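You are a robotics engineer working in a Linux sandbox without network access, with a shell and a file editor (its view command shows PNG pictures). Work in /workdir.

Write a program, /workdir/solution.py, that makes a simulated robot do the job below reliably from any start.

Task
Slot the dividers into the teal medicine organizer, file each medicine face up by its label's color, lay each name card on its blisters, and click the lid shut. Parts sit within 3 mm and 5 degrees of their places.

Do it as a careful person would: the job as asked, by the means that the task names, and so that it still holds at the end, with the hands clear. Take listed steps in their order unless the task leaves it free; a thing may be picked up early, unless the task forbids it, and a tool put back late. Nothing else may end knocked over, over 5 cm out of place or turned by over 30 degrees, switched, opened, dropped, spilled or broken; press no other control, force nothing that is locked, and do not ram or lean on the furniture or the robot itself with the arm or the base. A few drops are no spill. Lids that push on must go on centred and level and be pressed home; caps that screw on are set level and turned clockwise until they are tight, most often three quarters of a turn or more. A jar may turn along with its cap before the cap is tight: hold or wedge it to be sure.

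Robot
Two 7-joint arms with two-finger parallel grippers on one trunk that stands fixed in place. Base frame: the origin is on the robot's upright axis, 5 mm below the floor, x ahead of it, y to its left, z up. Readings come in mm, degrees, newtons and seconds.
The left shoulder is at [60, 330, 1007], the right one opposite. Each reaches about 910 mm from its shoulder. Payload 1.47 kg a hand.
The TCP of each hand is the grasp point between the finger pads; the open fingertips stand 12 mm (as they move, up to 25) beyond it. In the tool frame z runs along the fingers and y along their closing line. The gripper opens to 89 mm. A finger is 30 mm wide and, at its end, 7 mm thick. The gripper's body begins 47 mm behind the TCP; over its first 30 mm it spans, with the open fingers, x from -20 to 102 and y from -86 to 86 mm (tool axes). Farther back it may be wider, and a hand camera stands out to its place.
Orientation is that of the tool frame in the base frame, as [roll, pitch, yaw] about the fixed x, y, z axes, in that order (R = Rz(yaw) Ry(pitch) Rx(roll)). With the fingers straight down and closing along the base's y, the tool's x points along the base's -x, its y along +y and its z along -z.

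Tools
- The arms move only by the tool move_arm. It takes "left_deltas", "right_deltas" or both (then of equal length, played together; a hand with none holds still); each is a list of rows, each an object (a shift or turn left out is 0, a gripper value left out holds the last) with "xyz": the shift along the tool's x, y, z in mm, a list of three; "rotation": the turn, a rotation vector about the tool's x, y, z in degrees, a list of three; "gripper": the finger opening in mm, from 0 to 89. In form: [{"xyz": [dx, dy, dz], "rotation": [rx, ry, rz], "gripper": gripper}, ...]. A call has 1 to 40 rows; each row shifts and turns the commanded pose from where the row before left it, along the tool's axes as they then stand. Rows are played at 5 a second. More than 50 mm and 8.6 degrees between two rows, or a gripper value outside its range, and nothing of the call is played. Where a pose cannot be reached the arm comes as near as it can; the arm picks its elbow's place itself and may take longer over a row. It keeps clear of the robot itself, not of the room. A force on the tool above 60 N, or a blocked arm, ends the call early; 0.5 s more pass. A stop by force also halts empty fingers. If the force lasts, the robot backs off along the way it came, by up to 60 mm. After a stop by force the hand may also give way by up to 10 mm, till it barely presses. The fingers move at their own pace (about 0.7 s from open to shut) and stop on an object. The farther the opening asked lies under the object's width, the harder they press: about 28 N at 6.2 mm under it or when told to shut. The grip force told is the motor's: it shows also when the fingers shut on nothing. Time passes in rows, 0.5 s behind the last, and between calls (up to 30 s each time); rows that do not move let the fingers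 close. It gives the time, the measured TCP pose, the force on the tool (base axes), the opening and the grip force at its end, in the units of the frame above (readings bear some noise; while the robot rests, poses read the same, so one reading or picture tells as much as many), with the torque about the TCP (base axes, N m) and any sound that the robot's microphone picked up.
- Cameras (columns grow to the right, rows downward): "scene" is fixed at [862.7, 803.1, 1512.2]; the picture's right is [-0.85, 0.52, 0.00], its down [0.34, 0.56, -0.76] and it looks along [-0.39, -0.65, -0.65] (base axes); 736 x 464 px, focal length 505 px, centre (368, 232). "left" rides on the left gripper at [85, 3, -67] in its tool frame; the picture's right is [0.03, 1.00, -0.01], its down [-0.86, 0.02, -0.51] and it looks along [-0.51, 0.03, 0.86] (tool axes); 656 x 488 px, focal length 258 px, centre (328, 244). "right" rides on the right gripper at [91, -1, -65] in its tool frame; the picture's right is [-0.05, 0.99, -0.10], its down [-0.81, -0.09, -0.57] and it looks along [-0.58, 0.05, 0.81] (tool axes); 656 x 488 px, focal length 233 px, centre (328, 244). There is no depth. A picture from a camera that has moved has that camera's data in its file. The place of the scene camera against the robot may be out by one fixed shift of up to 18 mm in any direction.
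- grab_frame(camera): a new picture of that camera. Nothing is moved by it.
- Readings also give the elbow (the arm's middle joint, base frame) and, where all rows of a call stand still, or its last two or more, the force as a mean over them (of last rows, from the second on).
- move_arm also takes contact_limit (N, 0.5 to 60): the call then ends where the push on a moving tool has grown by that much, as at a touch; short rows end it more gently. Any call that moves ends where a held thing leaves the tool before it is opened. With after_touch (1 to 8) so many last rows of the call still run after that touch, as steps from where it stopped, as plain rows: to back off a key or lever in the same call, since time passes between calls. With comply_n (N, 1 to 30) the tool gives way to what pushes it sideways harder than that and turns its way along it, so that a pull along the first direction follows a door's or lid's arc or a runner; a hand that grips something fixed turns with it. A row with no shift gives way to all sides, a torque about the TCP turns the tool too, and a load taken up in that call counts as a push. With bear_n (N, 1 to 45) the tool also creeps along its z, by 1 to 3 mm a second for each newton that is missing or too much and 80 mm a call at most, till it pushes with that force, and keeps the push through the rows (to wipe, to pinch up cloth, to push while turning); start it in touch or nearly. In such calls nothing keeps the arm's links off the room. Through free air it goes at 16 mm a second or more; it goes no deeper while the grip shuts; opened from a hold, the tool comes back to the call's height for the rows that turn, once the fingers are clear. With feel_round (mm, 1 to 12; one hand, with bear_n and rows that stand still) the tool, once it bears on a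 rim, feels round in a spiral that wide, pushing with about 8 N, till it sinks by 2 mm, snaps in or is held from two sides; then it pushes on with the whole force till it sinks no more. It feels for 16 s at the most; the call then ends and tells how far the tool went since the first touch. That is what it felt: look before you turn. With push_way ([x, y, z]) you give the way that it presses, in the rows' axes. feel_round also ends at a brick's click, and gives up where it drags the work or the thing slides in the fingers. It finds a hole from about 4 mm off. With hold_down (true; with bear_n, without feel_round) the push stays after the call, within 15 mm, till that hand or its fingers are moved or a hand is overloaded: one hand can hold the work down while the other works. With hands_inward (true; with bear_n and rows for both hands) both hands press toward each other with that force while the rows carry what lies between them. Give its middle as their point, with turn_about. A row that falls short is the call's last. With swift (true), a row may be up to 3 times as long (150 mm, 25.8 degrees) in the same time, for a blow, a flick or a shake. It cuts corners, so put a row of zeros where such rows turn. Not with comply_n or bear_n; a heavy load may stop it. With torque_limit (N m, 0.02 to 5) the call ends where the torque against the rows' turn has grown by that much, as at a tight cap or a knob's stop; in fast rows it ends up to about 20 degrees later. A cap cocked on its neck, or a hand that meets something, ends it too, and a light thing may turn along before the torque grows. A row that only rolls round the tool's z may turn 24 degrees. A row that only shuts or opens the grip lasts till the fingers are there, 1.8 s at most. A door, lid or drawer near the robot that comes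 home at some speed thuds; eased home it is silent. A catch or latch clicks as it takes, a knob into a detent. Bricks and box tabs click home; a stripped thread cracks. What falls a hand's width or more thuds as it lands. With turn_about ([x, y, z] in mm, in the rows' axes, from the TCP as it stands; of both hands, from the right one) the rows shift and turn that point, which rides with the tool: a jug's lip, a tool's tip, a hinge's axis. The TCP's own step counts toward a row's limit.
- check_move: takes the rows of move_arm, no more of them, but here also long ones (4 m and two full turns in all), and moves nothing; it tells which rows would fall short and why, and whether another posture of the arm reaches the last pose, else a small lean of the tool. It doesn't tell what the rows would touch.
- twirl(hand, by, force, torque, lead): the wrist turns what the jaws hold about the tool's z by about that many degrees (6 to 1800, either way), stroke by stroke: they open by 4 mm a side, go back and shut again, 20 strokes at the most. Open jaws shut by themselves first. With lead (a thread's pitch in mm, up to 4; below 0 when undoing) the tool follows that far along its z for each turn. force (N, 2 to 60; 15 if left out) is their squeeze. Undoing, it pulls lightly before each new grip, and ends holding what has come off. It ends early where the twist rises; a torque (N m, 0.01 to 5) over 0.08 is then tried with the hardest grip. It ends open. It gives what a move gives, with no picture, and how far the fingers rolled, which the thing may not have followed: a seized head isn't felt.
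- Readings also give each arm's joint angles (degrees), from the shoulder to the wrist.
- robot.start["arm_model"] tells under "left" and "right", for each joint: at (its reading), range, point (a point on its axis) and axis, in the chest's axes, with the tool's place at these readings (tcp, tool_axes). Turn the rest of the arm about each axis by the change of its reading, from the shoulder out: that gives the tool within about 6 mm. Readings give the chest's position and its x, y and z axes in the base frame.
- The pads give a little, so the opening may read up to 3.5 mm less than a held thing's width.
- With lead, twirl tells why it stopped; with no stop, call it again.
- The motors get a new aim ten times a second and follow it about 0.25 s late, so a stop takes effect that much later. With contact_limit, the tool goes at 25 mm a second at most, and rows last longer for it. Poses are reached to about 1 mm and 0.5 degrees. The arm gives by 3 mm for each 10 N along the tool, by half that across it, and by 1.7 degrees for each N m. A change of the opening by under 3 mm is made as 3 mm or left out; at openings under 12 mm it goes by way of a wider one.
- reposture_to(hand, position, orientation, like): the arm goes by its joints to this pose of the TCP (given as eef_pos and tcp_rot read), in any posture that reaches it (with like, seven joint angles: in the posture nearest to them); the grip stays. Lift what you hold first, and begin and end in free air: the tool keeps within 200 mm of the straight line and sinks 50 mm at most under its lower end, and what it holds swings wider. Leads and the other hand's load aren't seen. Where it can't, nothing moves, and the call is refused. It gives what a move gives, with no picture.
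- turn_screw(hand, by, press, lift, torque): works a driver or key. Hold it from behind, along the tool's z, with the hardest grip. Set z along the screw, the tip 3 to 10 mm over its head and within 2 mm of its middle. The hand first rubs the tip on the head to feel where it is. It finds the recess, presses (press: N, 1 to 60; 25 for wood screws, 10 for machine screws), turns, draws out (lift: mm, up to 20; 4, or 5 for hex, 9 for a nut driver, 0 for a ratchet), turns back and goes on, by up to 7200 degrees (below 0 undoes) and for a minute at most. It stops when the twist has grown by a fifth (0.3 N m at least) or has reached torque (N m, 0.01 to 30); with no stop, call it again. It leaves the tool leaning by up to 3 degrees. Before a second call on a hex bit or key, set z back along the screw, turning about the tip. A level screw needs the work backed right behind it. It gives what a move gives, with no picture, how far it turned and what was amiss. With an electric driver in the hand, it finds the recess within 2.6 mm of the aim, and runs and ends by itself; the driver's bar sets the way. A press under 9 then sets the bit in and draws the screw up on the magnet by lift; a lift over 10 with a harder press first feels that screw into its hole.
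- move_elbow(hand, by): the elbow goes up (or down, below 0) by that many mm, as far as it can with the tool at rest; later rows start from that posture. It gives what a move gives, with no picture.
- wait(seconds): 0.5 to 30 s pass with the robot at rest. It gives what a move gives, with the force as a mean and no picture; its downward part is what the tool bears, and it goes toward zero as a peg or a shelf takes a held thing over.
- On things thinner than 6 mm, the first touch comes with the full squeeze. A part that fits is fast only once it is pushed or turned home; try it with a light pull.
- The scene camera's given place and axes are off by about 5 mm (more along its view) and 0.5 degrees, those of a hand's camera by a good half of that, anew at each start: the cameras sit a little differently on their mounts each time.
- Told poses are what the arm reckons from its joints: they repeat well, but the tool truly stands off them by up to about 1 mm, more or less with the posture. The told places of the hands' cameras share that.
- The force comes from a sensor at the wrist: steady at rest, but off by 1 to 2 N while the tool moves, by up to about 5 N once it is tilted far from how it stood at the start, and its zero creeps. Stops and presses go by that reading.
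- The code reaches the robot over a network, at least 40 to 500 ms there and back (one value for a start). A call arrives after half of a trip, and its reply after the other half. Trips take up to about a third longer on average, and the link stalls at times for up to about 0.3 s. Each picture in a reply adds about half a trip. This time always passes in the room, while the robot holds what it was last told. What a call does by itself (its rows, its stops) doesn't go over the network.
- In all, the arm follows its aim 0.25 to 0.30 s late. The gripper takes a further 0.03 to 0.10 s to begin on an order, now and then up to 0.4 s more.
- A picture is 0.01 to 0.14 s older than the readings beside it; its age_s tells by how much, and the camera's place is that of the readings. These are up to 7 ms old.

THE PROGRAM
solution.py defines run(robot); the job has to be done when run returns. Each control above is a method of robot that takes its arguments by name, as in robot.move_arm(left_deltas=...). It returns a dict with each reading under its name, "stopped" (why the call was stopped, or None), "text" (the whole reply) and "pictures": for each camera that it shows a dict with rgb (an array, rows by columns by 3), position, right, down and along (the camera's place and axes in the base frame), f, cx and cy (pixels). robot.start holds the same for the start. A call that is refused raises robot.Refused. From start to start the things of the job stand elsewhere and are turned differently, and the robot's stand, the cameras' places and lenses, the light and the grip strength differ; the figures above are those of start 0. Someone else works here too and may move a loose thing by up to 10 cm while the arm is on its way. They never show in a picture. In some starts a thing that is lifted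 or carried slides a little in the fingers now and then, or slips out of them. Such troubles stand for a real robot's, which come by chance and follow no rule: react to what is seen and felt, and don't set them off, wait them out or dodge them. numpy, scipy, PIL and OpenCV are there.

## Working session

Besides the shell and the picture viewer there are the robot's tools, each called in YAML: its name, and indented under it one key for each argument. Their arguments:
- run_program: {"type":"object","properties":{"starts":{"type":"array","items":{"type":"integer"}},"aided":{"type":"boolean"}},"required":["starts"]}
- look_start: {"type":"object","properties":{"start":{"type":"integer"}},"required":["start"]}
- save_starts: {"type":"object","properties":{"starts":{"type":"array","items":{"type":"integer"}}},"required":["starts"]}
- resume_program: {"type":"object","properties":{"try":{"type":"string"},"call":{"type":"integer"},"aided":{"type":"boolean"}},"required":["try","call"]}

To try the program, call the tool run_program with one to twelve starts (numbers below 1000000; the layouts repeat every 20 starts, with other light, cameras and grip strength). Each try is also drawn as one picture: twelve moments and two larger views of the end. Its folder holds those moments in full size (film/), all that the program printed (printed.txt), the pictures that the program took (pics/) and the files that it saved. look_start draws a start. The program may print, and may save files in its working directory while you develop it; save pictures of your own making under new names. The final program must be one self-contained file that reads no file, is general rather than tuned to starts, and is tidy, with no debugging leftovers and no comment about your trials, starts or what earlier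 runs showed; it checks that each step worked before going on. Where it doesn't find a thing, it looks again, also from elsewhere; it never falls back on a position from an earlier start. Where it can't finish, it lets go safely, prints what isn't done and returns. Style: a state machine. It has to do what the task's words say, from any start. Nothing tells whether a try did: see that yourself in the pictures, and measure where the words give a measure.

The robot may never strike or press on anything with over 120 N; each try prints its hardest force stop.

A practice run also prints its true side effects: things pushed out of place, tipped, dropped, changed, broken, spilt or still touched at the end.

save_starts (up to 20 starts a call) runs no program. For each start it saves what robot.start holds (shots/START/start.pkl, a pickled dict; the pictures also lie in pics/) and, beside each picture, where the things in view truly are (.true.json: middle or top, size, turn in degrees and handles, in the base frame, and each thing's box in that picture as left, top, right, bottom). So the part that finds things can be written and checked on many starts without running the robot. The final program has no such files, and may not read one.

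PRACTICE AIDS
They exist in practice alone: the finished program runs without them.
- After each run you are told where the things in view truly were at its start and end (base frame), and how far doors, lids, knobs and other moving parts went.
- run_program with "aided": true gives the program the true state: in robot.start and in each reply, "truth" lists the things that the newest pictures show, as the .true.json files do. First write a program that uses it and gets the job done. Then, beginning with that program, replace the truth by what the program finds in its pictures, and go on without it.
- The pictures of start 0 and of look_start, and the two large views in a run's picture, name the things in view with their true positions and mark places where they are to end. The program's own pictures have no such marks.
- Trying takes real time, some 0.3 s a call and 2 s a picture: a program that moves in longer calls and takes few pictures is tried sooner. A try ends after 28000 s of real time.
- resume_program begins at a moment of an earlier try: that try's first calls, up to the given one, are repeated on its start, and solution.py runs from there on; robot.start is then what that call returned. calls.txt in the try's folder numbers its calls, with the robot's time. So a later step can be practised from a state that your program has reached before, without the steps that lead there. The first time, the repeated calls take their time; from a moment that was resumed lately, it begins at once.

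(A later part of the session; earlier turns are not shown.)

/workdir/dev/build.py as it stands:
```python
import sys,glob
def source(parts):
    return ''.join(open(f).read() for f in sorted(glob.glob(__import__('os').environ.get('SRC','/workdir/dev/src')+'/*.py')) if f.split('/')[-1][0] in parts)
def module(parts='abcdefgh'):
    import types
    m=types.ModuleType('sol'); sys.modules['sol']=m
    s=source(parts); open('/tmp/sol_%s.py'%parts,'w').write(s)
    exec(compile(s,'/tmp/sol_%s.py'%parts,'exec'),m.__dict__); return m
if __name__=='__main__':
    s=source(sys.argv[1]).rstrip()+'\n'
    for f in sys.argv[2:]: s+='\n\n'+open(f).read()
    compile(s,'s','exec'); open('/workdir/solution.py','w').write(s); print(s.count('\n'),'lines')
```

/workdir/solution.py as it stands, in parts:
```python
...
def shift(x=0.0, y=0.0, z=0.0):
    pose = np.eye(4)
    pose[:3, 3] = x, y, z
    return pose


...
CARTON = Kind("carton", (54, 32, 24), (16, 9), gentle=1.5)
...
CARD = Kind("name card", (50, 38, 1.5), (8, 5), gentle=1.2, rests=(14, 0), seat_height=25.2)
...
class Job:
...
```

```bash
cd /workdir && python3 dev/build.py abcdefgh && python3 dev/lint.py | grep -v "unused local"; cat dev/x_again.py; cat dev/t_again.py; cd dev && (time timeout 550 python3 t_plan.py) 2>&1 | tail -30
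```

```text
2190 lines
unknown attrs ['x', 'start', 'move_arm', 'Refused', 'reposture_to', 'grab_frame', 'value']
unused attrs []
long lines 0 max 100
_accept=Job.accept
def _again(self,thing,errand):
    if errand.stage>0 and errand.checks<2 and (errand.kind in(CARD,CARTON) or errand.colour=='green'): return errand.done
    return _accept(self,thing,errand)
Job.accept=_again
def want_drop(j,n,rng): return j.errand.stage==1 and n<1 and not j.thing.fallen and sum(e.done for e in j.scene.errands)>6 and rng.random()<.6
from t_plan import *
def two(s):
    arms,sc=setup(s); sc.things=[]; out=[]
    for e in sc.errands[4:]:
        if e.kind is BUNDLE and e.colour!='blue' or e.kind is CARD and e.colour!='green': continue
        for o in sc.errands: o.done=o.stage<=e.stage and o is not e
        r=[]; t0=time.time()
        for du,dv,a in ((0,0,0),(1,0,0),(2,0,0),(3,0,0),(-1,0,0),(-2,0,0),(-3,0,0),(0,3,0),(0,-3,0),(0,0,6),(0,0,90),(0,2,90),(8,8,20)):
            th=Thing(e.kind,e.colour,sc.box@shift(du,dv)@e.seat@turn('z',a)); sc.things=[th]
            P=plan_errand(arms,th,e,sc)
            if not P: plan_drag(arms,th,e,sc)
            r.append('%3d%s'%(P.cost,' H'[len(P.grips)>1]) if P else ' -- ')
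        out.append('%2d %-7s'%(s,e.kind.name[:7])+''.join(r)+' %.0fs'%(time.time()-t0))
    return '\n'.join(out)
print('\n'.join(Pool(2).map(two,(0,6,7,15))))
0 4.0s divw l c27 l15 g2.9 | divw r c17 l20 g6.2 | carr [   0.    6. -180.] b28 l c27 l0 g5.7 | namb r c29 l20 g8.1 | namg r c28 l20 g8.1
1 3.8s carr [   0.    6. -180.] b28 l c27 l0 g18.7
2 6.1s carr [4. 0. 0.] b28 l c29 l10 g14.5 | blip l c21 l25 g4.1 | namg r c39 l25 g4.2
3 3.7s carr [4. 0. 0.] b28 l c27 l0 g18.7
4 4.2s carr [4. 0. 0.] b27 l c41 l20 g12.5
5 3.7s carr [ 4. -0.  0.] b28 l c26 l0 g16.0
6 3.5s carr [   0.    6. -180.] b28 l c27 l0 g18.7
7 3.6s carr [   0.    6. -180.] b28 l c26 l0 g8.7
8 3.7s carr [ 4. -0.  0.] b28 l c26 l0 g18.7
9 3.7s carr [4. 0. 0.] b28 r c28 l0 g11.0
10 4.7s carr [   0.    6. -180.] b28 l c31 l0 g18.7
11 3.9s carr [  0.  -6. 180.] b28 l c29 l0 g13.8
12 3.8s carr [ 4. -0.  0.] b27 l c62 l20 g1.9
13 3.5s carr [4. 0. 0.] b28 l c26 l0 g18.7
14 3.3s carr [  0.  -6. 180.] b28 l c32 l0 g7.9
15 4.6s carr [ 4. -0.  0.] b28 l c25 l0 g9.6
16 4.2s carr [   0.    6. -180.] b28 l c26 l0 g18.7
17 3.9s carr [  0.  -6. 180.] b28 l c26 l0 g16.6
18 3.8s carr [   0.    6. -180.] b28 l c27 l0 g18.7
19 4.5s carr [4. 0. 0.] b28 l c25 l0 g18.7 | namg r c33 l25 g4.7

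real	0m42.434s
user	1m20.026s
sys	0m0.186s
```

```bash
cd /workdir && cat dev/src/c_arm.py; cat dev/inject.py; cat dev/logged.py
```

```text
# --------------------------------------------------------------------------
# The arms
# --------------------------------------------------------------------------

SLIPPED = "left the tool"   # in the reason for a stop


class Setback(Exception):
    """A step did not work; the job goes on from what is then seen."""


class Arm:
    """One arm with its gripper. Every move starts from the measured pose."""

    UPPER, FORE, HAND, OFFSET = 297.7, 351.2, 247.0, 76.0
    REACH = 644.0       # of the wrist from the shoulder
    DEAD_ZONE = 12.0    # of the last joint, to either side of the camera facing the shoulder

    def __init__(self, robot, name):
        self.robot, self.name = robot, name
        self.side = 1 if name == "left" else -1
        self.shoulder = np.add(robot.start["chest position"],
                               robot.start["arm_model"][name]["point"][0])
        self.clicks = 0
        self.read(robot.start)

    def read(self, reply):
        self.pose = shift(*reply[self.name + "_eef_pos"])
        self.pose[:3, :3] = Rotation.from_euler(
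            "xyz", reply[self.name + "_tcp_rot"], degrees=True).as_matrix()
        self.opening = reply[self.name + "_opening"]
        self.squeeze = reply[self.name + "_gripper_force"]
        self.joints = reply[self.name + "_joint angles"]
        self.support = reply[self.name + "_force"][2]
        self.clicks += "click" in reply.get("text", "")

    def posture(self, pose):
        """With the elbow up: the wrist's distance, and the last joint's turn from 0 to 360."""
        along = pose[:3, 2]
        flange = pose[:3, 3] - self.HAND * along - self.shoulder
        forearm = unit(flange * (1, 1, 0))
        for _ in range(3):
            outward = unit(forearm - (forearm @ along) * along)
            wrist = flange - self.OFFSET * outward
            reach = norm(wrist)
            bend = (reach ** 2 + self.FORE ** 2 - self.UPPER ** 2) / (2 * reach * self.FORE)
            slope = np.arcsin(wrist[2] / reach) - np.arccos(min(bend, 1)) - np.radians(12.75)
            forearm = np.cos(slope) * unit(wrist * (1, 1, 0)) + (0, 0, np.sin(slope))
        x, y, _ = -outward @ pose[:3, :3]
        return reach, self.side * np.degrees(np.arctan2(y, x)) % 360

    def strain(self, pose):
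        """A cost that grows toward the arm's limits and is infinite beyond them."""
        reach, twist = self.posture(pose)
        margin = min(twist, 360 - twist)
        if not 165 < reach < self.REACH or margin < self.DEAD_ZONE:
            return np.inf
        return (max(0, reach - 615) / 8) ** 2 + (max(0, 215 - reach) / 15) ** 2 \
            + (max(0, 30 - margin) / 5) ** 2

    def azimuth(self, point):
        return np.degrees(np.arctan2(point[1] - self.shoulder[1], point[0] - self.shoulder[0]))

    def pose_at(self, stance):
        """A stance is the tool's point, its twist against the shoulder and its lean."""
        yaw = self.azimuth(stance) + self.side * stance[3]
        return shift(*stance[:3]) @ spin((*stance[4:], 0)) @ turn("z", yaw) @ DOWN

    def stance_of(self, pose, twist=None):
        axis = np.cross((0, 0, -1), pose[:3, 2])
        lean = unit(axis) * np.degrees(np.arctan2(norm(axis), -pose[2, 2]))
        twist = self.posture(pose)[1] if twist is None else twist
        yaw = heading(spin(-lean) @ pose @ DOWN)
        twist += wrap(self.side * (yaw - self.azimuth(pose[:3, 3])) - twist)
        return np.array([*pose[:3, 3], twist, *lean[:2]])

    @property
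    def stance(self):
        return self.stance_of(self.pose, self.joints[6] + 180)

    @property
    def winding(self):
        """How far the joints have strayed from the plain posture with the elbow up."""
        swing = self.joints[0] + self.side * self.azimuth(self.pose[:3, 3])
        return max(abs(swing), abs(self.joints[2]), abs(self.joints[4]))

    def play(self, rows, **options):
        """Plays rows; tells why they were stopped, if they were."""
        for first in range(0, len(rows), 40):
            reply = self.robot.move_arm(**{self.name + "_deltas": rows[first:first + 40]},
                                        **options)
            self.read(reply)
            if reply["stopped"]:
                break
        return reply["stopped"]

    def follow(self, path, opening=None, step=48.0, rest=0, **options):
        rows, here = [], self.pose
        for pose in path:
            way, rotation = pose[:3, 3] - here[:3, 3], spin_of(inv(here) @ pose)
            count = int(max(norm(way) / step, norm(rotation) / 8.4)) + 1
            for i in range(count):
                axes = (here @ spin(rotation * i / count))[:3, :3]
                rows.append({"xyz": (way @ axes / count).tolist(),
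                             "rotation": (rotation / count).tolist()})
            here = pose
        if opening is not None:
            rows[0]["gripper"] = float(opening)
        return self.play(rows + [{"xyz": [0, 0, 0]}] * rest, **options)

    def feel(self, path, limit, step=5.0, opening=None):
        """Follows a path slowly, till the tool is stopped near its end or twice at one place."""
        for attempt in range(5):
            before = self.pose
            stopped = self.follow(path, opening, step, contact_limit=limit)
            rest = apart(self.pose, path[-1])
            if (not stopped or SLIPPED in stopped or rest < 4
                    or (attempt and apart(before, self.pose) < 2.5)):
                break
            path = [pose for pose in path if apart(pose, path[-1]) < rest]
            step = min(step, 2.5)
        return stopped

    def unwind(self, pose):
        """Goes to a pose by the joints, if it can, into the plain posture with the elbow up."""
        angles = Rotation.from_matrix(pose[:3, :3]).as_euler("xyz", degrees=True)
        like = (-self.side * self.azimuth(pose[:3, 3]), -35, 0, 125, 0, 90,
                self.posture(pose)[1] - 180)
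        with contextlib.suppress(self.robot.Refused):
            self.read(self.robot.reposture_to(
                hand=self.name, position=pose[:3, 3].tolist(), orientation=angles.tolist(),
                like=list(map(float, like))))

    def push(self, distance):
        """Creeps along the tool's axis, whatever it meets."""
        count = int(abs(distance)) + 1
        return self.play([{"xyz": [0, 0, float(distance / count)]}] * count + [{"xyz": [0, 0, 0]}])

    def grip(self, *openings):
        self.play([{"gripper": float(opening)} for opening in openings] + [{"xyz": [0, 0, 0]}])

    def pinches(self, width):
        """Whether the fingers press on something of that width."""
        return self.squeeze >= 1 and abs(self.opening - width) < min(3, 0.6 * width)


_I=dict(plan=None,at=None,n=0,rng=None)
def inject(s,k):
    j=s.job; I=_I
    if I['rng'] is None: I['rng']=np.random.default_rng(int(s.start['pictures']['left']['rgb'].sum())%100000)
    if not j.held or s.state not in('grasp','carry'): return None
    rng=I['rng']
    if I['plan'] is not j.plan:
        I['plan']=j.plan; I['at']=('grasp' if rng.random()<.4*(j.errand.stage==0) else 'carry') if want_drop(j,I['n'],rng) else None
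    if I['at']!=s.state: return None
    h='left' if 'left_deltas' in k else 'right'; rows=[dict(r) for r in k[h+'_deltas']]
    i=int(rng.integers(2,4)) if s.state=='grasp' else int(rng.integers(len(rows)*(j.errand.stage>0)//2,len(rows)))
    rows[i]['gripper']=min(89,j.arm.opening+20); I['at']=None; I['n']+=1
    l=dict(s.r.move_arm(**{h+'_deltas':rows[:i+3]})); l['stopped']='stopped in injected: the held thing left the tool'; return l
import pickle, builtins, copy, traceback, time as _time
class Logged:
    def __init__(s,r):
        s.r=r; s.start=r.start; s.Refused=r.Refused; s.f=open('log.txt','w'); s.n=0; s.pics=[]; s.job=None; s.state=''
    def w(s,*a): builtins.print(*a,file=s.f,flush=True)
    def move_arm(s,**k):
        s.n+=1; l=(inject(s,k) if 'inject' in globals() else None) or s.r.move_arm(**k); h='left' if 'left_deltas' in k else 'right'; rows=k[h+'_deltas']
        f=lambda v:' '.join('%.1f'%x for x in v)
        s.w('%3d %5.1f %s n%-2d'%(s.n,l['time_s'],h[0],len(rows)),f(l[h+'_eef_pos']),'|',f(l[h+'_tcp_rot']),'| F',f(l[h+'_force']),'| g',f([r['gripper'] for r in rows if 'gripper' in r]),'o',l[h+'_opening'],l[h+'_gripper_force'],'el %.0f j %.0f %.0f %.0f %.0f tw %.0f'%(l[h+'_elbow'][2],*np.take(l[h+'_joint angles'],[0,1,2,4]),l[h+'_joint angles'][6]+180),' '.join('%s=%s'%(a[:4],b) for a,b in k.items() if 'deltas' not in a),'STOP '+l['stopped'][11:].replace('the force on the tool changed by as much as was asked','force').replace('the commanded pose is now the measured one','')[:90] if l['stopped'] else '')
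        for ln in l['text'].split('\n'):
            if not ln.startswith(('time_s','left_','right_','chest','truth','stopped in','stops so far')) and 'joints allow' not in ln: s.w('      TEXT',ln[:200])
        return l
    def __getattr__(s,name):
        def call(**k):
            s.n+=1; l=getattr(s.r,name)(**k); s.w('%3d'%s.n,name,str(k)[:80],l.get('stopped')); return l
        return call
    def grab_frame(s,camera):
        s.n+=1; l=s.r.grab_frame(camera=camera); j=s.job
        s.pics.append(dict(eyes={a.name:(e.mount,e.gains) for a,e in j.eyes.items()},n=s.n,cam=camera,state=s.state,truth=l.get('truth'),opening=j.arm.opening if j.arm else 89,tool=j.arm.pose if j.arm else None,holding=bool(j.held),hold=j.held.hold if j.held else j.plan.grips[0].hold if j.plan else None,
            errand=j.scene.errands.index(j.errand) if j.errand else None,thing=j.thing.pose if j.thing else None,box=j.scene.box,lid=j.scene.lid,
            things=[(t.kind.name,t.colour,t.pose) for t in j.scene.things],errands=[(e.kind.name,e.colour,e.seat,e.done) for e in j.scene.errands]))
        s.w('%3d pic'%s.n,camera); return l
def run(robot):
    global print
    if 'RESUME' in globals(): robot.start['pictures']={c:robot.grab_frame(camera=c)['pictures'][c] for c in('left','right')}
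    L=Logged(robot); job=L.job=Job(L)
    if 'RESUME' in globals(): RESUME(job)
    def print(*a): L.w('PRINT',*a); builtins.print(L.n,' '.join(map(str,a))[:90] if 'Trace' not in str(a) and 'File' not in str(a) else a[0])
    for st in State:
        if hasattr(job,st.value):
            def wrapped(f=getattr(job,st.value),name=st.value):
                L.state=name; t=_time.process_time()
                if name!='choose': L.w('--',name,job.errand if name=='approach' else '', 'cost %.0f lean %.0f'%(job.plan.cost,tilt(job.thing.pose@job.plan.grips[0].hold@DOWN)) if name=='approach' else '')
                return f()
            setattr(job,st.value,wrapped)
    for a in job.arms:
        def follow(path,*x,a=a,f=a.follow,**k):
            r=f(path,*x,**k); L.w('      err',np.round((inv(path[-1])@a.pose)[:3,3],1),np.round(spin_of(inv(path[-1])@a.pose),1)); return r
        a.follow=follow
    global fit_organizer,measure,measure_fallen
    def fo(views,scene,f=fit_organizer):
        r=f(views,scene); B=true_box(L.pics[-1]['truth'] or [])
        L.w('      BOX %.2f %d'%(r.share,r.count),'moved %.1f'%apart(r.pose,scene.box),*([] if B is None else ['E',np.round((inv(B)@r.pose)[:3,3],1),round(heading(inv(B)@r.pose),1)])); return r
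    def rep(tag,r,kind,colour):
        T=[t for t in true_things(L.pics[-1]['truth'] or []) if t.kind is kind and t.colour==colour]
        if r is None: return L.w('     ',tag,kind.name,None)
        E=inv(min(T,key=lambda t:apart(t.pose,r.pose)).pose)@r.pose if T else None
        L.w('     ',tag,kind.name,'%.2f %d'%(r.share,r.count),'off %.1f %.1f'%job.scene.offset(r.pose,job.errand),*([] if E is None else ['E',np.round(E[:3,3],1),round(wrap(heading(E),180),1)*(not kind.round)]))
    def me(views,thing,scene,f=measure):
        r=f(views,thing,scene); rep('FIT' if L.state=='approach' else 'CHK',r,thing.kind,thing.colour); return r
    fit_organizer,measure,measure_fallen=fo,me,(lambda *a,f=measure_fallen,**k:me(*a,f=f) if L.state=="approach" else f(*a,**k))
    try: job.run()
    except Exception: print(traceback.format_exc()[-600:])
    else:
        T=robot.grab_frame(camera='scene').get('truth'); B=true_box(T or [])
        if B is not None:
            sc=Scene(box=B); o=[]
            for t in true_things(T):
                if t.kind is not HOLDER and ('_only_dividers' not in globals() or t.kind is DIVIDER): o.append((*min(sc.offset(t.pose,e) for e in job.scene.errands if e.wants(t)),t.tilt,t.colour[:2]+t.kind.name[0]))
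            o.sort(reverse=True); L.w('END',o); builtins.print('END n%d'%len(o),*('%s %.1f'%(x[3],x[0]) for x in o[:3]),'yaw %.0f tilt %d'%(max(x[1] for x in o),max(x[2] for x in o)))
    finally:
        pickle.dump(dict(pics=L.pics,start={k:v for k,v in robot.start.items() if k!='pictures'}),open('log.pkl','wb'))
```

```bash
cd /workdir && cat > dev/x_off.py <<'EOF'
_seated=Job.seated_tool; _offs={}
def _off(self):
    e=self.errand
    if e.stage>0 and e.checks<1 and (e.kind in(CARD,CARTON) or e.colour=='green'):
        if not _offs: _offs['rng']=np.random.default_rng(int(abs(self.scene.box[0,3])*1000)%100000)
        a=_offs.setdefault(e,_offs['rng'].uniform(0,2*np.pi))
        return self.scene.box@shift(1.5*np.cos(a),3.5*np.sin(a))@inv(self.scene.box)@_seated(self)
    return _seated(self)
Job.seated_tool=_off
_accept=Job.accept
def _again(self,thing,errand):
    if errand.stage>0 and errand.checks<2 and (errand.kind in(CARD,CARTON) or errand.colour=='green'): return errand.done
    return _accept(self,thing,errand)
Job.accept=_again
EOF
python3 dev/build.py abcdefgh dev/truth.py dev/x_off.py dev/logged.py; cd dev; (time timeout 500 python3 t_hand.py) 2>&1 | tail -12
```

```text
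2294 lines
4 10.3s  r28 c45 n2 w69 l0 |  r17 c90 n2 w36 l0 |  r47 c45 n2 w69 l0 |  r61 c93 n3 w36 l0 |  r20 c45 n2 w69 l0 |  r137 c45 n2 w69 l0
5 8.5s  r109 c48 n2 w69 l0 |  r43 c59 n2 w69 l0 |  r62 c83 n3 w36 l0 |  r59 c68 n2 w69 l0 |  r35 c48 n2 w69 l0 |  r13 c60 n2 w69 l0
6 10.1s  r25 c132 n2 w69 l39 |  r82 c45 n2 w69 l0 |  r116 c80 n3 w36 l0 |  r23 c45 n2 w69 l0 |  r23 c60 n2 w69 l0 | (51 -71 94) NONE drag1
7 12.0s  r23 c45 n2 w69 l0 |  r111 c83 n2 w69 l10 |  r166 c47 n2 w69 l0 |  r21 c58 n2 w69 l0 | (-27 -73 92) NONE drag1 |  r16 c53 n2 w69 l0
8 9.0s  r89 c106 n2 w69 l4 |  r42 c85 n2 w69 l4 |  r16 c45 n2 w69 l0 |  r138 c57 n2 w69 l0 |  r45 c64 n2 w69 l0 |  r144 c102 n2 w69 l4
9 11.1s  r42 c92 n2 w36 l0 |  r0 c80 n3 w36 l0 |  r44 c80 n3 w36 l0 |  r211 c58 n2 w69 l0 | (-32 65 92) NONE drag1 |  r11 c45 n2 w69 l0
10 11.0s  r137 c74 n2 w69 l0 |  r95 c98 n3 w36 l0 |  r137 c45 n2 w69 l0 |  r126 c45 n2 w69 l0 |  r5 c64 n2 w69 l0 |  r113 c92 n3 w36 l0
11 8.5s  r13 c46 n2 w69 l0 |  r52 c49 n2 w69 l0 |  r76 c52 n2 w69 l0 |  r208 c50 n2 w69 l0 |  r14 c63 n2 w69 l0 |  r23 c45 n2 w69 l0

real	1m5.981s
user	1m59.456s
sys	0m0.170s
```

run_program:
  starts: [441,455,446,447,462,459]
  aided: true

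```text
start 441: the program ran to its end; ended at 3309 s after 1376 calls; force stops 0; side effects: none; picture: runs/036_start441/film.png
truly, at the start (base frame, mm): teal medicine organizer middle [537.0, 139.0, 850.0], turned -90.0 degrees; white divider middle [496.0, -84.0, 852.0], turned 93.0 degrees; white divider middle [497.0, -116.0, 852.0], turned 93.0 degrees; white divider middle [499.0, -148.0, 852.0], turned 93.0 degrees; white divider middle [501.0, -180.0, 852.0], turned 93.0 degrees; cold and cough carton middle [600.0, 419.0, 841.0], turned 138.0 degrees; antacid tub middle [446.0, 296.0, 845.0], turned -154.0 degrees; lip gel pot middle [495.0, 454.0, 841.0], turned 22.0 degrees; blue blister bundle middle [546.0, 498.0, 839.0], turned -180.0 degrees; cramp relief card middle [615.0, -231.0, 844.0], turned -102.0 degrees; green blister bundle middle [436.0, 406.0, 839.0], turned -87.0 degrees; gas relief card middle [650.0, -62.0, 844.0], turned -102.0 degrees; pink blister bundle middle [590.0, 348.0, 839.0], turned -177.0 degrees; allergy relief card middle [633.0, -146.0, 844.0], turned -102.0 degrees; divider holder middle [498.0, -132.0, 836.0], turned -87.0 degrees; teal medicine organizer lid middle [658.0, 140.0, 940.0], turned to 122.0 degrees (shut 0.0, open 122.0)
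truly, at the end (base frame, mm): teal medicine organizer middle [545.0, 131.0, 850.0], turned -89.0 degrees; white divider middle [583.0, 94.0, 851.0], turned 91.0 degrees; white divider middle [510.0, 93.0, 851.0], turned 91.0 degrees; white divider middle [509.0, 168.0, 851.0], turned 91.0 degrees; white divider middle [582.0, 169.0, 851.0], turned 91.0 degrees; cold and cough carton middle [582.0, 207.0, 845.0], turned 92.0 degrees; antacid tub middle [582.0, 132.0, 849.0], turned -159.0 degrees; lip gel pot middle [584.0, 56.0, 845.0], turned 27.0 degrees; blue blister bundle middle [507.0, 206.0, 843.0], turned 92.0 degrees; cramp relief card middle [506.0, 205.0, 855.0], turned -89.0 degrees; green blister bundle middle [510.0, 129.0, 843.0], turned -89.0 degrees; gas relief card middle [508.0, 130.0, 855.0], turned -89.0 degrees; allergy relief card middle [510.0, 56.0, 855.0], turned -89.0 degrees
truly, parts that move: teal medicine organizer lid turns from 0 (shut) to 122 (open) degrees: 122 at the start, -0 to 122 on the way, -0 at the end; scale tare button slides from 0 (shut) to 2 (open) mm: -0 at the start, -0 to -0 on the way, -0 at the end; thermometer key slides from 0 (shut) to 2 (open) mm: -0 at the start, -0 to -0 on the way, -0 at the end; print key slides from 0 (shut) to 2 (open) mm: -0 at the start, -0 to -0 on the way, -0 at the end; left drawer slides from 0 (shut) to 340 (open) mm: 0 at the start, 0 to 0 on the way, 0 at the end
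112 grasp: the yellow pot slipped out of the fingers
150 carry: the yellow pot slipped out of the fingers
247 check: the green blister bundle is off its place
292 approach: the yellow pot is not where it was
374 approach: the yellow pot is not where it was
510 check: the red carton is off its place
528 choose: no yellow pot is seen where a hand can take it
649 check: the pink name card is off its place
656 grasp: the hand met something on its way to the pink name card
724 check: the green name card is off its place
731 grasp: the hand met something on its way to the green name card
766 grasp: the hand met something on its way to the green name card
804 grasp: the hand met something on its way to the green name card
837 grasp: the hand met something on its way to the green name card
873 grasp: the hand met something on its way to the green name card
906 grasp: the hand met something on its way to the green name card
942 grasp: the hand met something on its way to the green name card
976 grasp: the hand met something on its way to the green name card
1013 grasp: the hand met something on its way to the green name card
1047 grasp: the hand met something on its way to the green name card
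1117 check: the blue name card is off its place
1125 grasp: the hand met something on its way to the blue name card
1161 grasp: the hand met something on its way to the blue name card
1197 grasp: the hand met something on its way to the blue name card
1230 grasp: the hand met something on its way to the blue name card
1267 grasp: the hand met something on its way to the blue name card
1314 check: the blue name card is off its place
1375 The organizer is filled and shut.
END n13 grb 1.8 bln 1.7 rec 1.1 yaw 1 tilt 0

start 455: the program ran to its end; ended at 1774 s after 781 calls; force stops 0; side effects: none; picture: runs/036_start455/film.png
truly, at the start (base frame, mm): teal medicine organizer middle [380.0, 94.0, 839.0], turned -78.0 degrees; white divider middle [361.0, -116.0, 841.0], turned 135.0 degrees; white divider middle [383.0, -138.0, 841.0], turned 135.0 degrees; white divider middle [406.0, -161.0, 841.0], turned 135.0 degrees; white divider middle [429.0, -183.0, 841.0], turned 135.0 degrees; cold and cough carton middle [391.0, 269.0, 830.0], turned -140.0 degrees; antacid tub middle [275.0, 350.0, 834.0], turned 85.0 degrees; lip gel pot middle [391.0, 346.0, 830.0], turned -107.0 degrees; blue blister bundle middle [303.0, 257.0, 829.0], turned 51.0 degrees; cramp relief card middle [509.0, -238.0, 834.0], turned -79.0 degrees; green blister bundle middle [499.0, 462.0, 829.0], turned 19.0 degrees; gas relief card middle [476.0, -66.0, 834.0], turned -79.0 degrees; pink blister bundle middle [325.0, 437.0, 829.0], turned 32.0 degrees; allergy relief card middle [492.0, -152.0, 834.0], turned -79.0 degrees; teal medicine organizer lid middle [498.0, 120.0, 930.0], turned to 122.0 degrees (shut 0.0, open 122.0); scale tare button middle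 [534.0, 326.0, 837.0], slid to -0.0 (shut 0.0, open 2.0)
truly, at the end (base frame, mm): teal medicine organizer middle [383.0, 89.0, 839.0], turned -77.0 degrees; white divider middle [411.0, 134.0, 840.0], turned -77.0 degrees; white divider middle [429.0, 60.0, 840.0], turned -77.0 degrees; white divider middle [340.0, 117.0, 840.0], turned 103.0 degrees; white divider middle [357.0, 44.0, 840.0], turned 103.0 degrees; cold and cough carton middle [403.0, 170.0, 834.0], turned -77.0 degrees; antacid tub middle [419.0, 98.0, 838.0], turned 103.0 degrees; lip gel pot middle [437.0, 25.0, 834.0], turned -99.0 degrees; cramp relief card middle [331.0, 153.0, 844.0], turned -76.0 degrees; green blister bundle middle [349.0, 80.0, 833.0], turned 103.0 degrees; gas relief card middle [363.0, 82.0, 844.0], turned -77.0 degrees; pink blister bundle middle [366.0, 6.0, 833.0], turned 103.0 degrees; allergy relief card middle [364.0, 7.0, 844.0], turned -77.0 degrees; sponge middle [478.0, 584.0, 835.0]; softgel blister middle [587.0, -522.0, 822.0], turned -53.0 degrees; scale tare button middle [534.0, 326.0, 837.0], slid to -0.0 (shut 0.0, open 2.0)
truly, parts that move: teal medicine organizer lid turns from 0 (shut) to 122 (open) degrees: 122 at the start, 122 to 122 on the way, 122 at the end; scale tare button slides from 0 (shut) to 2 (open) mm: -0 at the start, -0 to -0 on the way, -0 at the end; thermometer key slides from 0 (shut) to 2 (open) mm: -0 at the start, -0 to -0 on the way, -0 at the end; print key slides from 0 (shut) to 2 (open) mm: -0 at the start, -0 to -0 on the way, -0 at the end; next name key slides from 0 (shut) to 2 (open) mm: -0 at the start, -0 to -0 on the way, -0 at the end; left drawer slides from 0 (shut) to 340 (open) mm: 0 at the start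, 0 to 0 on the way, 0 at the end; soap dispenser pump slides from 0 (shut) to 13 (open) mm: -0 at the start, -0 to -0 on the way, -0 at the end
187 check: the green blister bundle is off its place
193 grasp: the hand met something on its way to the green blister bundle
275 grasp: the fingers missed the red carton
322 check: the red carton is off its place
383 check: the blue name card is off its place
422 check: the green name card is off its place
430 grasp: the hand met something on its way to the green name card
463 approach: the green name card is not where it was
498 grasp: the hand met something on its way to the green name card
534 grasp: the hand met something on its way to the green name card
571 grasp: the hand met something on its way to the green name card
604 grasp: the hand met something on its way to the green name card
639 grasp: the hand met something on its way to the green name card
676 grasp: the hand met something on its way to the green name card
713 check: the green name card is not seen where it was left
758 check: the pink name card is off its place
780 Not done: green name card, lid
END n12 grn 15.3 pib 1.9 grb 1.5 yaw 1 tilt 0

start 446: the program ran to its end; ended at 770 s after 470 calls; force stops 0; side effects: none; picture: runs/036_start446/film.png
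truly, at the start (base frame, mm): teal medicine organizer middle [554.0, 30.0, 843.0], turned -100.0 degrees; white divider middle [487.0, -170.0, 845.0], turned 88.0 degrees; white divider middle [486.0, -202.0, 845.0], turned 88.0 degrees; white divider middle [485.0, -234.0, 845.0], turned 88.0 degrees; white divider middle [484.0, -266.0, 845.0], turned 88.0 degrees; cold and cough carton middle [572.0, 197.0, 834.0], turned 70.0 degrees; antacid tub middle [713.0, 251.0, 838.0], turned 80.0 degrees; lip gel pot middle [650.0, 194.0, 834.0], turned 10.0 degrees; blue blister bundle middle [529.0, 330.0, 833.0], turned -127.0 degrees; cramp relief card middle [574.0, -330.0, 838.0], turned -103.0 degrees; green blister bundle middle [633.0, 415.0, 833.0], turned -158.0 degrees; gas relief card middle [608.0, -181.0, 838.0], turned -103.0 degrees; pink blister bundle middle [648.0, 275.0, 833.0], turned -34.0 degrees; allergy relief card middle [591.0, -256.0, 838.0], turned -103.0 degrees; divider holder middle [486.0, -218.0, 830.0], turned -92.0 degrees; teal medicine organizer lid middle [673.0, 9.0, 933.0], turned to 122.0 degrees (shut 0.0, open 122.0)
truly, at the end (base frame, mm): teal medicine organizer middle [555.0, 30.0, 843.0], turned -100.0 degrees; white divider middle [526.0, 73.0, 844.0], turned 80.0 degrees; white divider middle [598.0, 61.0, 844.0], turned -100.0 degrees; white divider middle [585.0, -14.0, 844.0], turned -100.0 degrees; white divider middle [514.0, -1.0, 844.0], turned 80.0 degrees; cold and cough carton middle [605.0, 98.0, 838.0], turned 80.0 degrees; antacid tub middle [592.0, 23.0, 842.0], turned 90.0 degrees; lip gel pot middle [578.0, -52.0, 838.0], turned 0.0 degrees; blue blister bundle middle [533.0, 112.0, 837.0],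 turned -100.0 degrees; cramp relief card middle [533.0, 110.0, 848.0], turned -100.0 degrees; green blister bundle middle [520.0, 36.0, 837.0], turned -100.0 degrees; gas relief card middle [519.0, 36.0, 848.0], turned -100.0 degrees; pink blister bundle middle [507.0, -39.0, 837.0], turned -100.0 degrees; allergy relief card middle [506.0, -38.0, 848.0], turned -100.0 degrees
truly, parts that move: teal medicine organizer lid turns from 0 (shut) to 122 (open) degrees: 122 at the start, 0 to 122 on the way, -0 at the end; scale tare button slides from 0 (shut) to 2 (open) mm: -0 at the start, -0 to -0 on the way, -0 at the end; printer power key slides from 0 (shut) to 2 (open) mm: -0 at the start, -0 to -0 on the way, -0 at the end; next name key slides from 0 (shut) to 2 (open) mm: -0 at the start, -0 to -0 on the way, -0 at the end; left drawer slides from 0 (shut) to 340 (open) mm: 0 at the start, 0 to 0 on the way, 0 at the end
119 check: the blue blister bundle is off its place
181 check: the green blister bundle is off its place
218 check: the purple tub is off its place
255 check: the red carton is off its place
293 check: the blue name card is off its place
333 check: the pink name card is off its place
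371 check: the green name card is off its place
379 grasp: the hand met something on its way to the green name card
469 The organizer is filled and shut.
END n13 blb 1.6 yep 1.4 pib 1.3 yaw 0 tilt 0

start 447: the program ran to its end; ended at 2222 s after 846 calls; force stops 0; side effects: none; picture: runs/036_start447/film.png
truly, at the start (base frame, mm): teal medicine organizer middle [371.0, -79.0, 840.0], turned -99.0 degrees; white divider middle [308.0, -257.0, 837.0], turned 99.0 degrees; white divider middle [331.0, -307.0, 842.0], turned 98.0 degrees; white divider middle [335.0, -338.0, 842.0], turned 98.0 degrees; white divider middle [340.0, -370.0, 842.0], turned 98.0 degrees; cold and cough carton middle [470.0, 172.0, 831.0], turned 124.0 degrees; antacid tub middle [522.0, 263.0, 835.0], turned 34.0 degrees; lip gel pot middle [463.0, 70.0, 831.0], turned -166.0 degrees; blue blister bundle middle [395.0, 158.0, 830.0], turned 138.0 degrees; cramp relief card middle [438.0, -450.0, 835.0], turned -99.0 degrees; green blister bundle middle [394.0, 255.0, 830.0], turned -25.0 degrees; gas relief card middle [465.0, -281.0, 835.0], turned -99.0 degrees; pink blister bundle middle [360.0, 97.0, 830.0], turned -54.0 degrees; allergy relief card middle [451.0, -366.0, 835.0], turned -99.0 degrees; teal medicine organizer lid middle [491.0, -97.0, 931.0], turned to 122.0 degrees (shut 0.0, open 122.0); divider holder middle [333.0, -323.0, 827.0], turned -82.0 degrees
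truly, at the end (base frame, mm): teal medicine organizer middle [374.0, -77.0, 840.0], turned -98.0 degrees; white divider middle [417.0, -45.0, 841.0], turned -98.0 degrees; white divider middle [405.0, -120.0, 841.0], turned -98.0 degrees; white divider middle [343.0, -35.0, 841.0], turned 82.0 degrees; white divider middle [333.0, -110.0, 841.0], turned 82.0 degrees; cold and cough carton middle [421.0, -7.0, 835.0], turned 82.0 degrees; antacid tub middle [411.0, -83.0, 839.0], turned 27.0 degrees; lip gel pot middle [401.0, -158.0, 836.0], turned -158.0 degrees; blue blister bundle middle [348.0, 2.0, 834.0], turned 81.0 degrees; cramp relief card middle [348.0, 4.0, 845.0], turned -98.0 degrees; green blister bundle middle [338.0, -72.0, 834.0], turned -98.0 degrees; gas relief card middle [339.0, -73.0, 845.0], turned -98.0 degrees; pink blister bundle middle [327.0, -148.0, 834.0], turned -99.0 degrees; allergy relief card middle [328.0, -147.0, 845.0], turned -98.0 degrees; digital thermometer middle [486.0, -514.0, 825.0], turned -99.0 degrees; softgel blister middle [475.0, -646.0, 823.0], turned -80.0 degrees
truly, parts that move: teal medicine organizer lid turns from 0 (shut) to 122 (open) degrees: 122 at the start, 122 to 122 on the way, 122 at the end; scale tare button slides from 0 (shut) to 2 (open) mm: -0 at the start, -0 to -0 on the way, -0 at the end; thermometer key slides from 0 (shut) to 2 (open) mm: -0 at the start, -0 to -0 on the way, -0 at the end; printer power key slides from 0 (shut) to 2 (open) mm: -0 at the start, -0 to -0 on the way, -0 at the end; next name key slides from 0 (shut) to 2 (open) mm: -0 at the start, -0 to -0 on the way, -0 at the end; left drawer slides from 0 (shut) to 340 (open) mm: 0 at the start, 0 to 0 on the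 way, 0 at the end; print key slides from 0 (shut) to 2 (open) mm: -0 at the start, -0 to -0 on the way, -0 at the end
141 check: the green blister bundle is off its place
235 check: the red carton is off its place
275 check: the pink name card is off its place
281 grasp: the hand met something on its way to the pink name card
317 grasp: the hand met something on its way to the pink name card
353 grasp: the hand met something on its way to the pink name card
387 grasp: the hand met something on its way to the pink name card
424 grasp: the hand met something on its way to the pink name card
493 check: the blue name card is off its place
501 grasp: the hand met something on its way to the blue name card
537 grasp: the hand met something on its way to the blue name card
570 grasp: the hand met something on its way to the blue name card
600 drag: the name card cannot be got at
633 grasp: the hand met something on its way to the blue name card
666 grasp: the hand met something on its way to the blue name card
704 grasp: the hand met something on its way to the blue name card
739 grasp: the hand met something on its way to the blue name card
772 grasp: the hand met something on its way to the blue name card
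822 check: the green name card is off its place
845 Not done: blue name card, lid
END n13 pib 1.5 bln 1.4 grn 1.3 yaw 1 tilt 0

start 462: the program ran to its end; ended at 3120 s after 1296 calls; force stops 0; side effects: none; picture: runs/036_start462/film.png
truly, at the start (base frame, mm): teal medicine organizer middle [475.0, 122.0, 842.0], turned -83.0 degrees; white divider middle [462.0, -45.0, 844.0], turned 89.0 degrees; white divider middle [461.0, -77.0, 844.0], turned 89.0 degrees; white divider middle [461.0, -109.0, 844.0], turned 89.0 degrees; white divider middle [464.0, -163.0, 839.0], turned 93.0 degrees; cold and cough carton middle [594.0, 310.0, 833.0], turned -50.0 degrees; antacid tub middle [524.0, 379.0, 837.0], turned -127.0 degrees; lip gel pot middle [431.0, 325.0, 833.0], turned -109.0 degrees; blue blister bundle middle [449.0, 452.0, 831.0], turned -35.0 degrees; cramp relief card middle [601.0, -146.0, 835.0], turned -90.0 degrees; green blister bundle middle [654.0, 490.0, 831.0], turned 179.0 degrees; gas relief card middle [601.0, 13.0, 835.0], turned -90.0 degrees; pink blister bundle middle [509.0, 286.0, 831.0], turned 46.0 degrees; allergy relief card middle [601.0, -66.0, 835.0], turned -90.0 degrees; divider holder middle [461.0, -93.0, 828.0], turned -91.0 degrees; teal medicine organizer lid middle [595.0, 137.0, 932.0], turned to 122.0 degrees (shut 0.0, open 122.0)
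truly, at the end (base frame, mm): teal medicine organizer middle [475.0, 124.0, 842.0], turned -81.0 degrees; white divider middle [433.0, 155.0, 843.0], turned 99.0 degrees; white divider middle [445.0, 81.0, 843.0], turned 99.0 degrees; white divider middle [518.0, 92.0, 843.0], turned 99.0 degrees; white divider middle [506.0, 167.0, 843.0], turned -81.0 degrees; cold and cough carton middle [500.0, 204.0, 837.0], turned -81.0 degrees; antacid tub middle [512.0, 129.0, 841.0], turned -122.0 degrees; lip gel pot middle [523.0, 55.0, 837.0], turned -106.0 degrees; blue blister bundle middle [427.0, 193.0, 835.0], turned -81.0 degrees; cramp relief card middle [428.0, 193.0, 847.0], turned -81.0 degrees; green blister bundle middle [439.0, 118.0, 835.0], turned 99.0 degrees; gas relief card middle [438.0, 121.0, 847.0], turned -80.0 degrees; pink blister bundle middle [443.0, 42.0, 835.0], turned 100.0 degrees; allergy relief card middle [424.0, 43.0, 842.0], turned -80.0 degrees; softgel blister middle [573.0, -505.0, 824.0], turned -98.0 degrees; softgel blister middle [638.0, -458.0, 824.0], turned -93.0 degrees
truly, parts that move: teal medicine organizer lid turns from 0 (shut) to 122 (open) degrees: 122 at the start, 122 to 122 on the way, 122 at the end; scale tare button slides from 0 (shut) to 2 (open) mm: -0 at the start, -0 to -0 on the way, -0 at the end; thermometer key slides from 0 (shut) to 1 (open) mm: -0 at the start, -0 to -0 on the way, -0 at the end; print key slides from 0 (shut) to 2 (open) mm: -0 at the start, -0 to -0 on the way, -0 at the end; next name key slides from 0 (shut) to 2 (open) mm: -0 at the start, -0 to -0 on the way, -0 at the end; printer power key slides from 0 (shut) to 2 (open) mm: -0 at the start, -0 to -0 on the way, -0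 at the end; left drawer slides from 0 (shut) to 340 (open) mm: 0 at the start, 0 to 0 on the way, 0 at the end
139 check: the blue blister bundle is off its place
180 check: the green blister bundle is off its place
237 check: the red carton is off its place
276 check: the blue name card is off its place
316 check: the pink name card is off its place
324 grasp: the hand met something on its way to the pink name card
379 check: the pink name card is not seen where it was left
407 drag: the name card cannot be got at
433 drag: the name card cannot be got at
484 drag: the name card cannot be got at
519 drag: the name card cannot be got at
545 drag: the name card cannot be got at
602 hand_over: the fingers missed the pink name card
687 drag: the name card cannot be got at
784 check: the green name card is off its place
792 grasp: the hand met something on its way to the green name card
879 grasp: the hand met something on its way to the green name card
967 grasp: the hand met something on its way to the green name card
1053 grasp: the hand met something on its way to the green name card
1141 grasp: the hand met something on its way to the green name card
1217 choose: no pink name card is seen where a hand can take it
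1295 Not done: green name card, pink name card, lid
END n13 pin 27.1 pib 8.3 grn 2.9 yaw 1 tilt 66

start 459: the program ran to its end; ended at 426 s after 200 calls; force stops 0; side effects: none; picture: runs/036_start459/film.png
truly, at the start (base frame, mm): teal medicine organizer middle [436.0, 56.0, 847.0], turned -90.0 degrees; white divider middle [431.0, -143.0, 849.0], turned 81.0 degrees; white divider middle [426.0, -175.0, 849.0], turned 81.0 degrees; white divider middle [421.0, -207.0, 849.0], turned 81.0 degrees; white divider middle [416.0, -238.0, 849.0], turned 81.0 degrees; cold and cough carton middle [378.0, 314.0, 838.0], turned -82.0 degrees; antacid tub middle [516.0, 337.0, 842.0], turned -6.0 degrees; lip gel pot middle [526.0, 269.0, 838.0], turned -85.0 degrees; blue blister bundle middle [416.0, 465.0, 836.0], turned 81.0 degrees; cramp relief card middle [610.0, -257.0, 839.0], turned -76.0 degrees; green blister bundle middle [603.0, 422.0, 836.0], turned -109.0 degrees; gas relief card middle [567.0, -87.0, 839.0], turned -76.0 degrees; pink blister bundle middle [389.0, 232.0, 836.0], turned -173.0 degrees; allergy relief card middle [588.0, -172.0, 839.0], turned -76.0 degrees; teal medicine organizer lid middle [556.0, 56.0, 937.0], turned to 122.0 degrees (shut 0.0, open 122.0); divider holder middle [424.0, -191.0, 833.0], turned -99.0 degrees
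truly, at the end (base frame, mm): teal medicine organizer middle [437.0, 56.0, 847.0], turned -90.0 degrees; white divider middle [431.0, -144.0, 849.0], turned 81.0 degrees; white divider middle [475.0, 18.0, 848.0], turned 90.0 degrees; white divider middle [474.0, 93.0, 848.0], turned 90.0 degrees; white divider middle [401.0, 19.0, 848.0], turned 90.0 degrees; cold and cough carton middle [378.0, 314.0, 838.0], turned -82.0 degrees; antacid tub middle [516.0, 337.0, 842.0], turned -6.0 degrees; lip gel pot middle [526.0, 269.0, 838.0], turned -85.0 degrees; blue blister bundle middle [416.0, 465.0, 836.0], turned 81.0 degrees; cramp relief card middle [610.0, -257.0, 839.0], turned -76.0 degrees; green blister bundle middle [603.0, 422.0, 836.0], turned -109.0 degrees; gas relief card middle [567.0, -87.0, 839.0], turned -76.0 degrees; pink blister bundle middle [389.0, 232.0, 836.0], turned -173.0 degrees; allergy relief card middle [588.0, -172.0, 839.0], turned -76.0 degrees; softgel blister middle [633.0, -531.0, 829.0], turned -9.0 degrees; sponge middle [646.0, 558.0, 842.0]
truly, parts that move: teal medicine organizer lid turns from 0 (shut) to 122 (open) degrees: 122 at the start, 122 to 122 on the way, 122 at the end; scale tare button slides from 0 (shut) to 2 (open) mm: -0 at the start, -0 to -0 on the way, -0 at the end; next name key slides from 0 (shut) to 2 (open) mm: -0 at the start, -0 to -0 on the way, -0 at the end; print key slides from 0 (shut) to 2 (open) mm: -0 at the start, -0 to -0 on the way, -0 at the end; left drawer slides from 0 (shut) to 340 (open) mm: 0 at the start, 0 to 0 on the way, 0 at the end
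74 carry: the white divider slipped out of the fingers
110 check: the white divider is off its place
130 check: the white divider is off its place
143 check: the white divider is off its place
152 check: the white divider is off its place
161 check: the white divider is off its place
199 Not done: white divider, red carton, purple tub, yellow pot, blue blister bundle, green bl
END n13 bln 441.2 grb 418.1 blb 333.9 yaw 19 tilt 0
```

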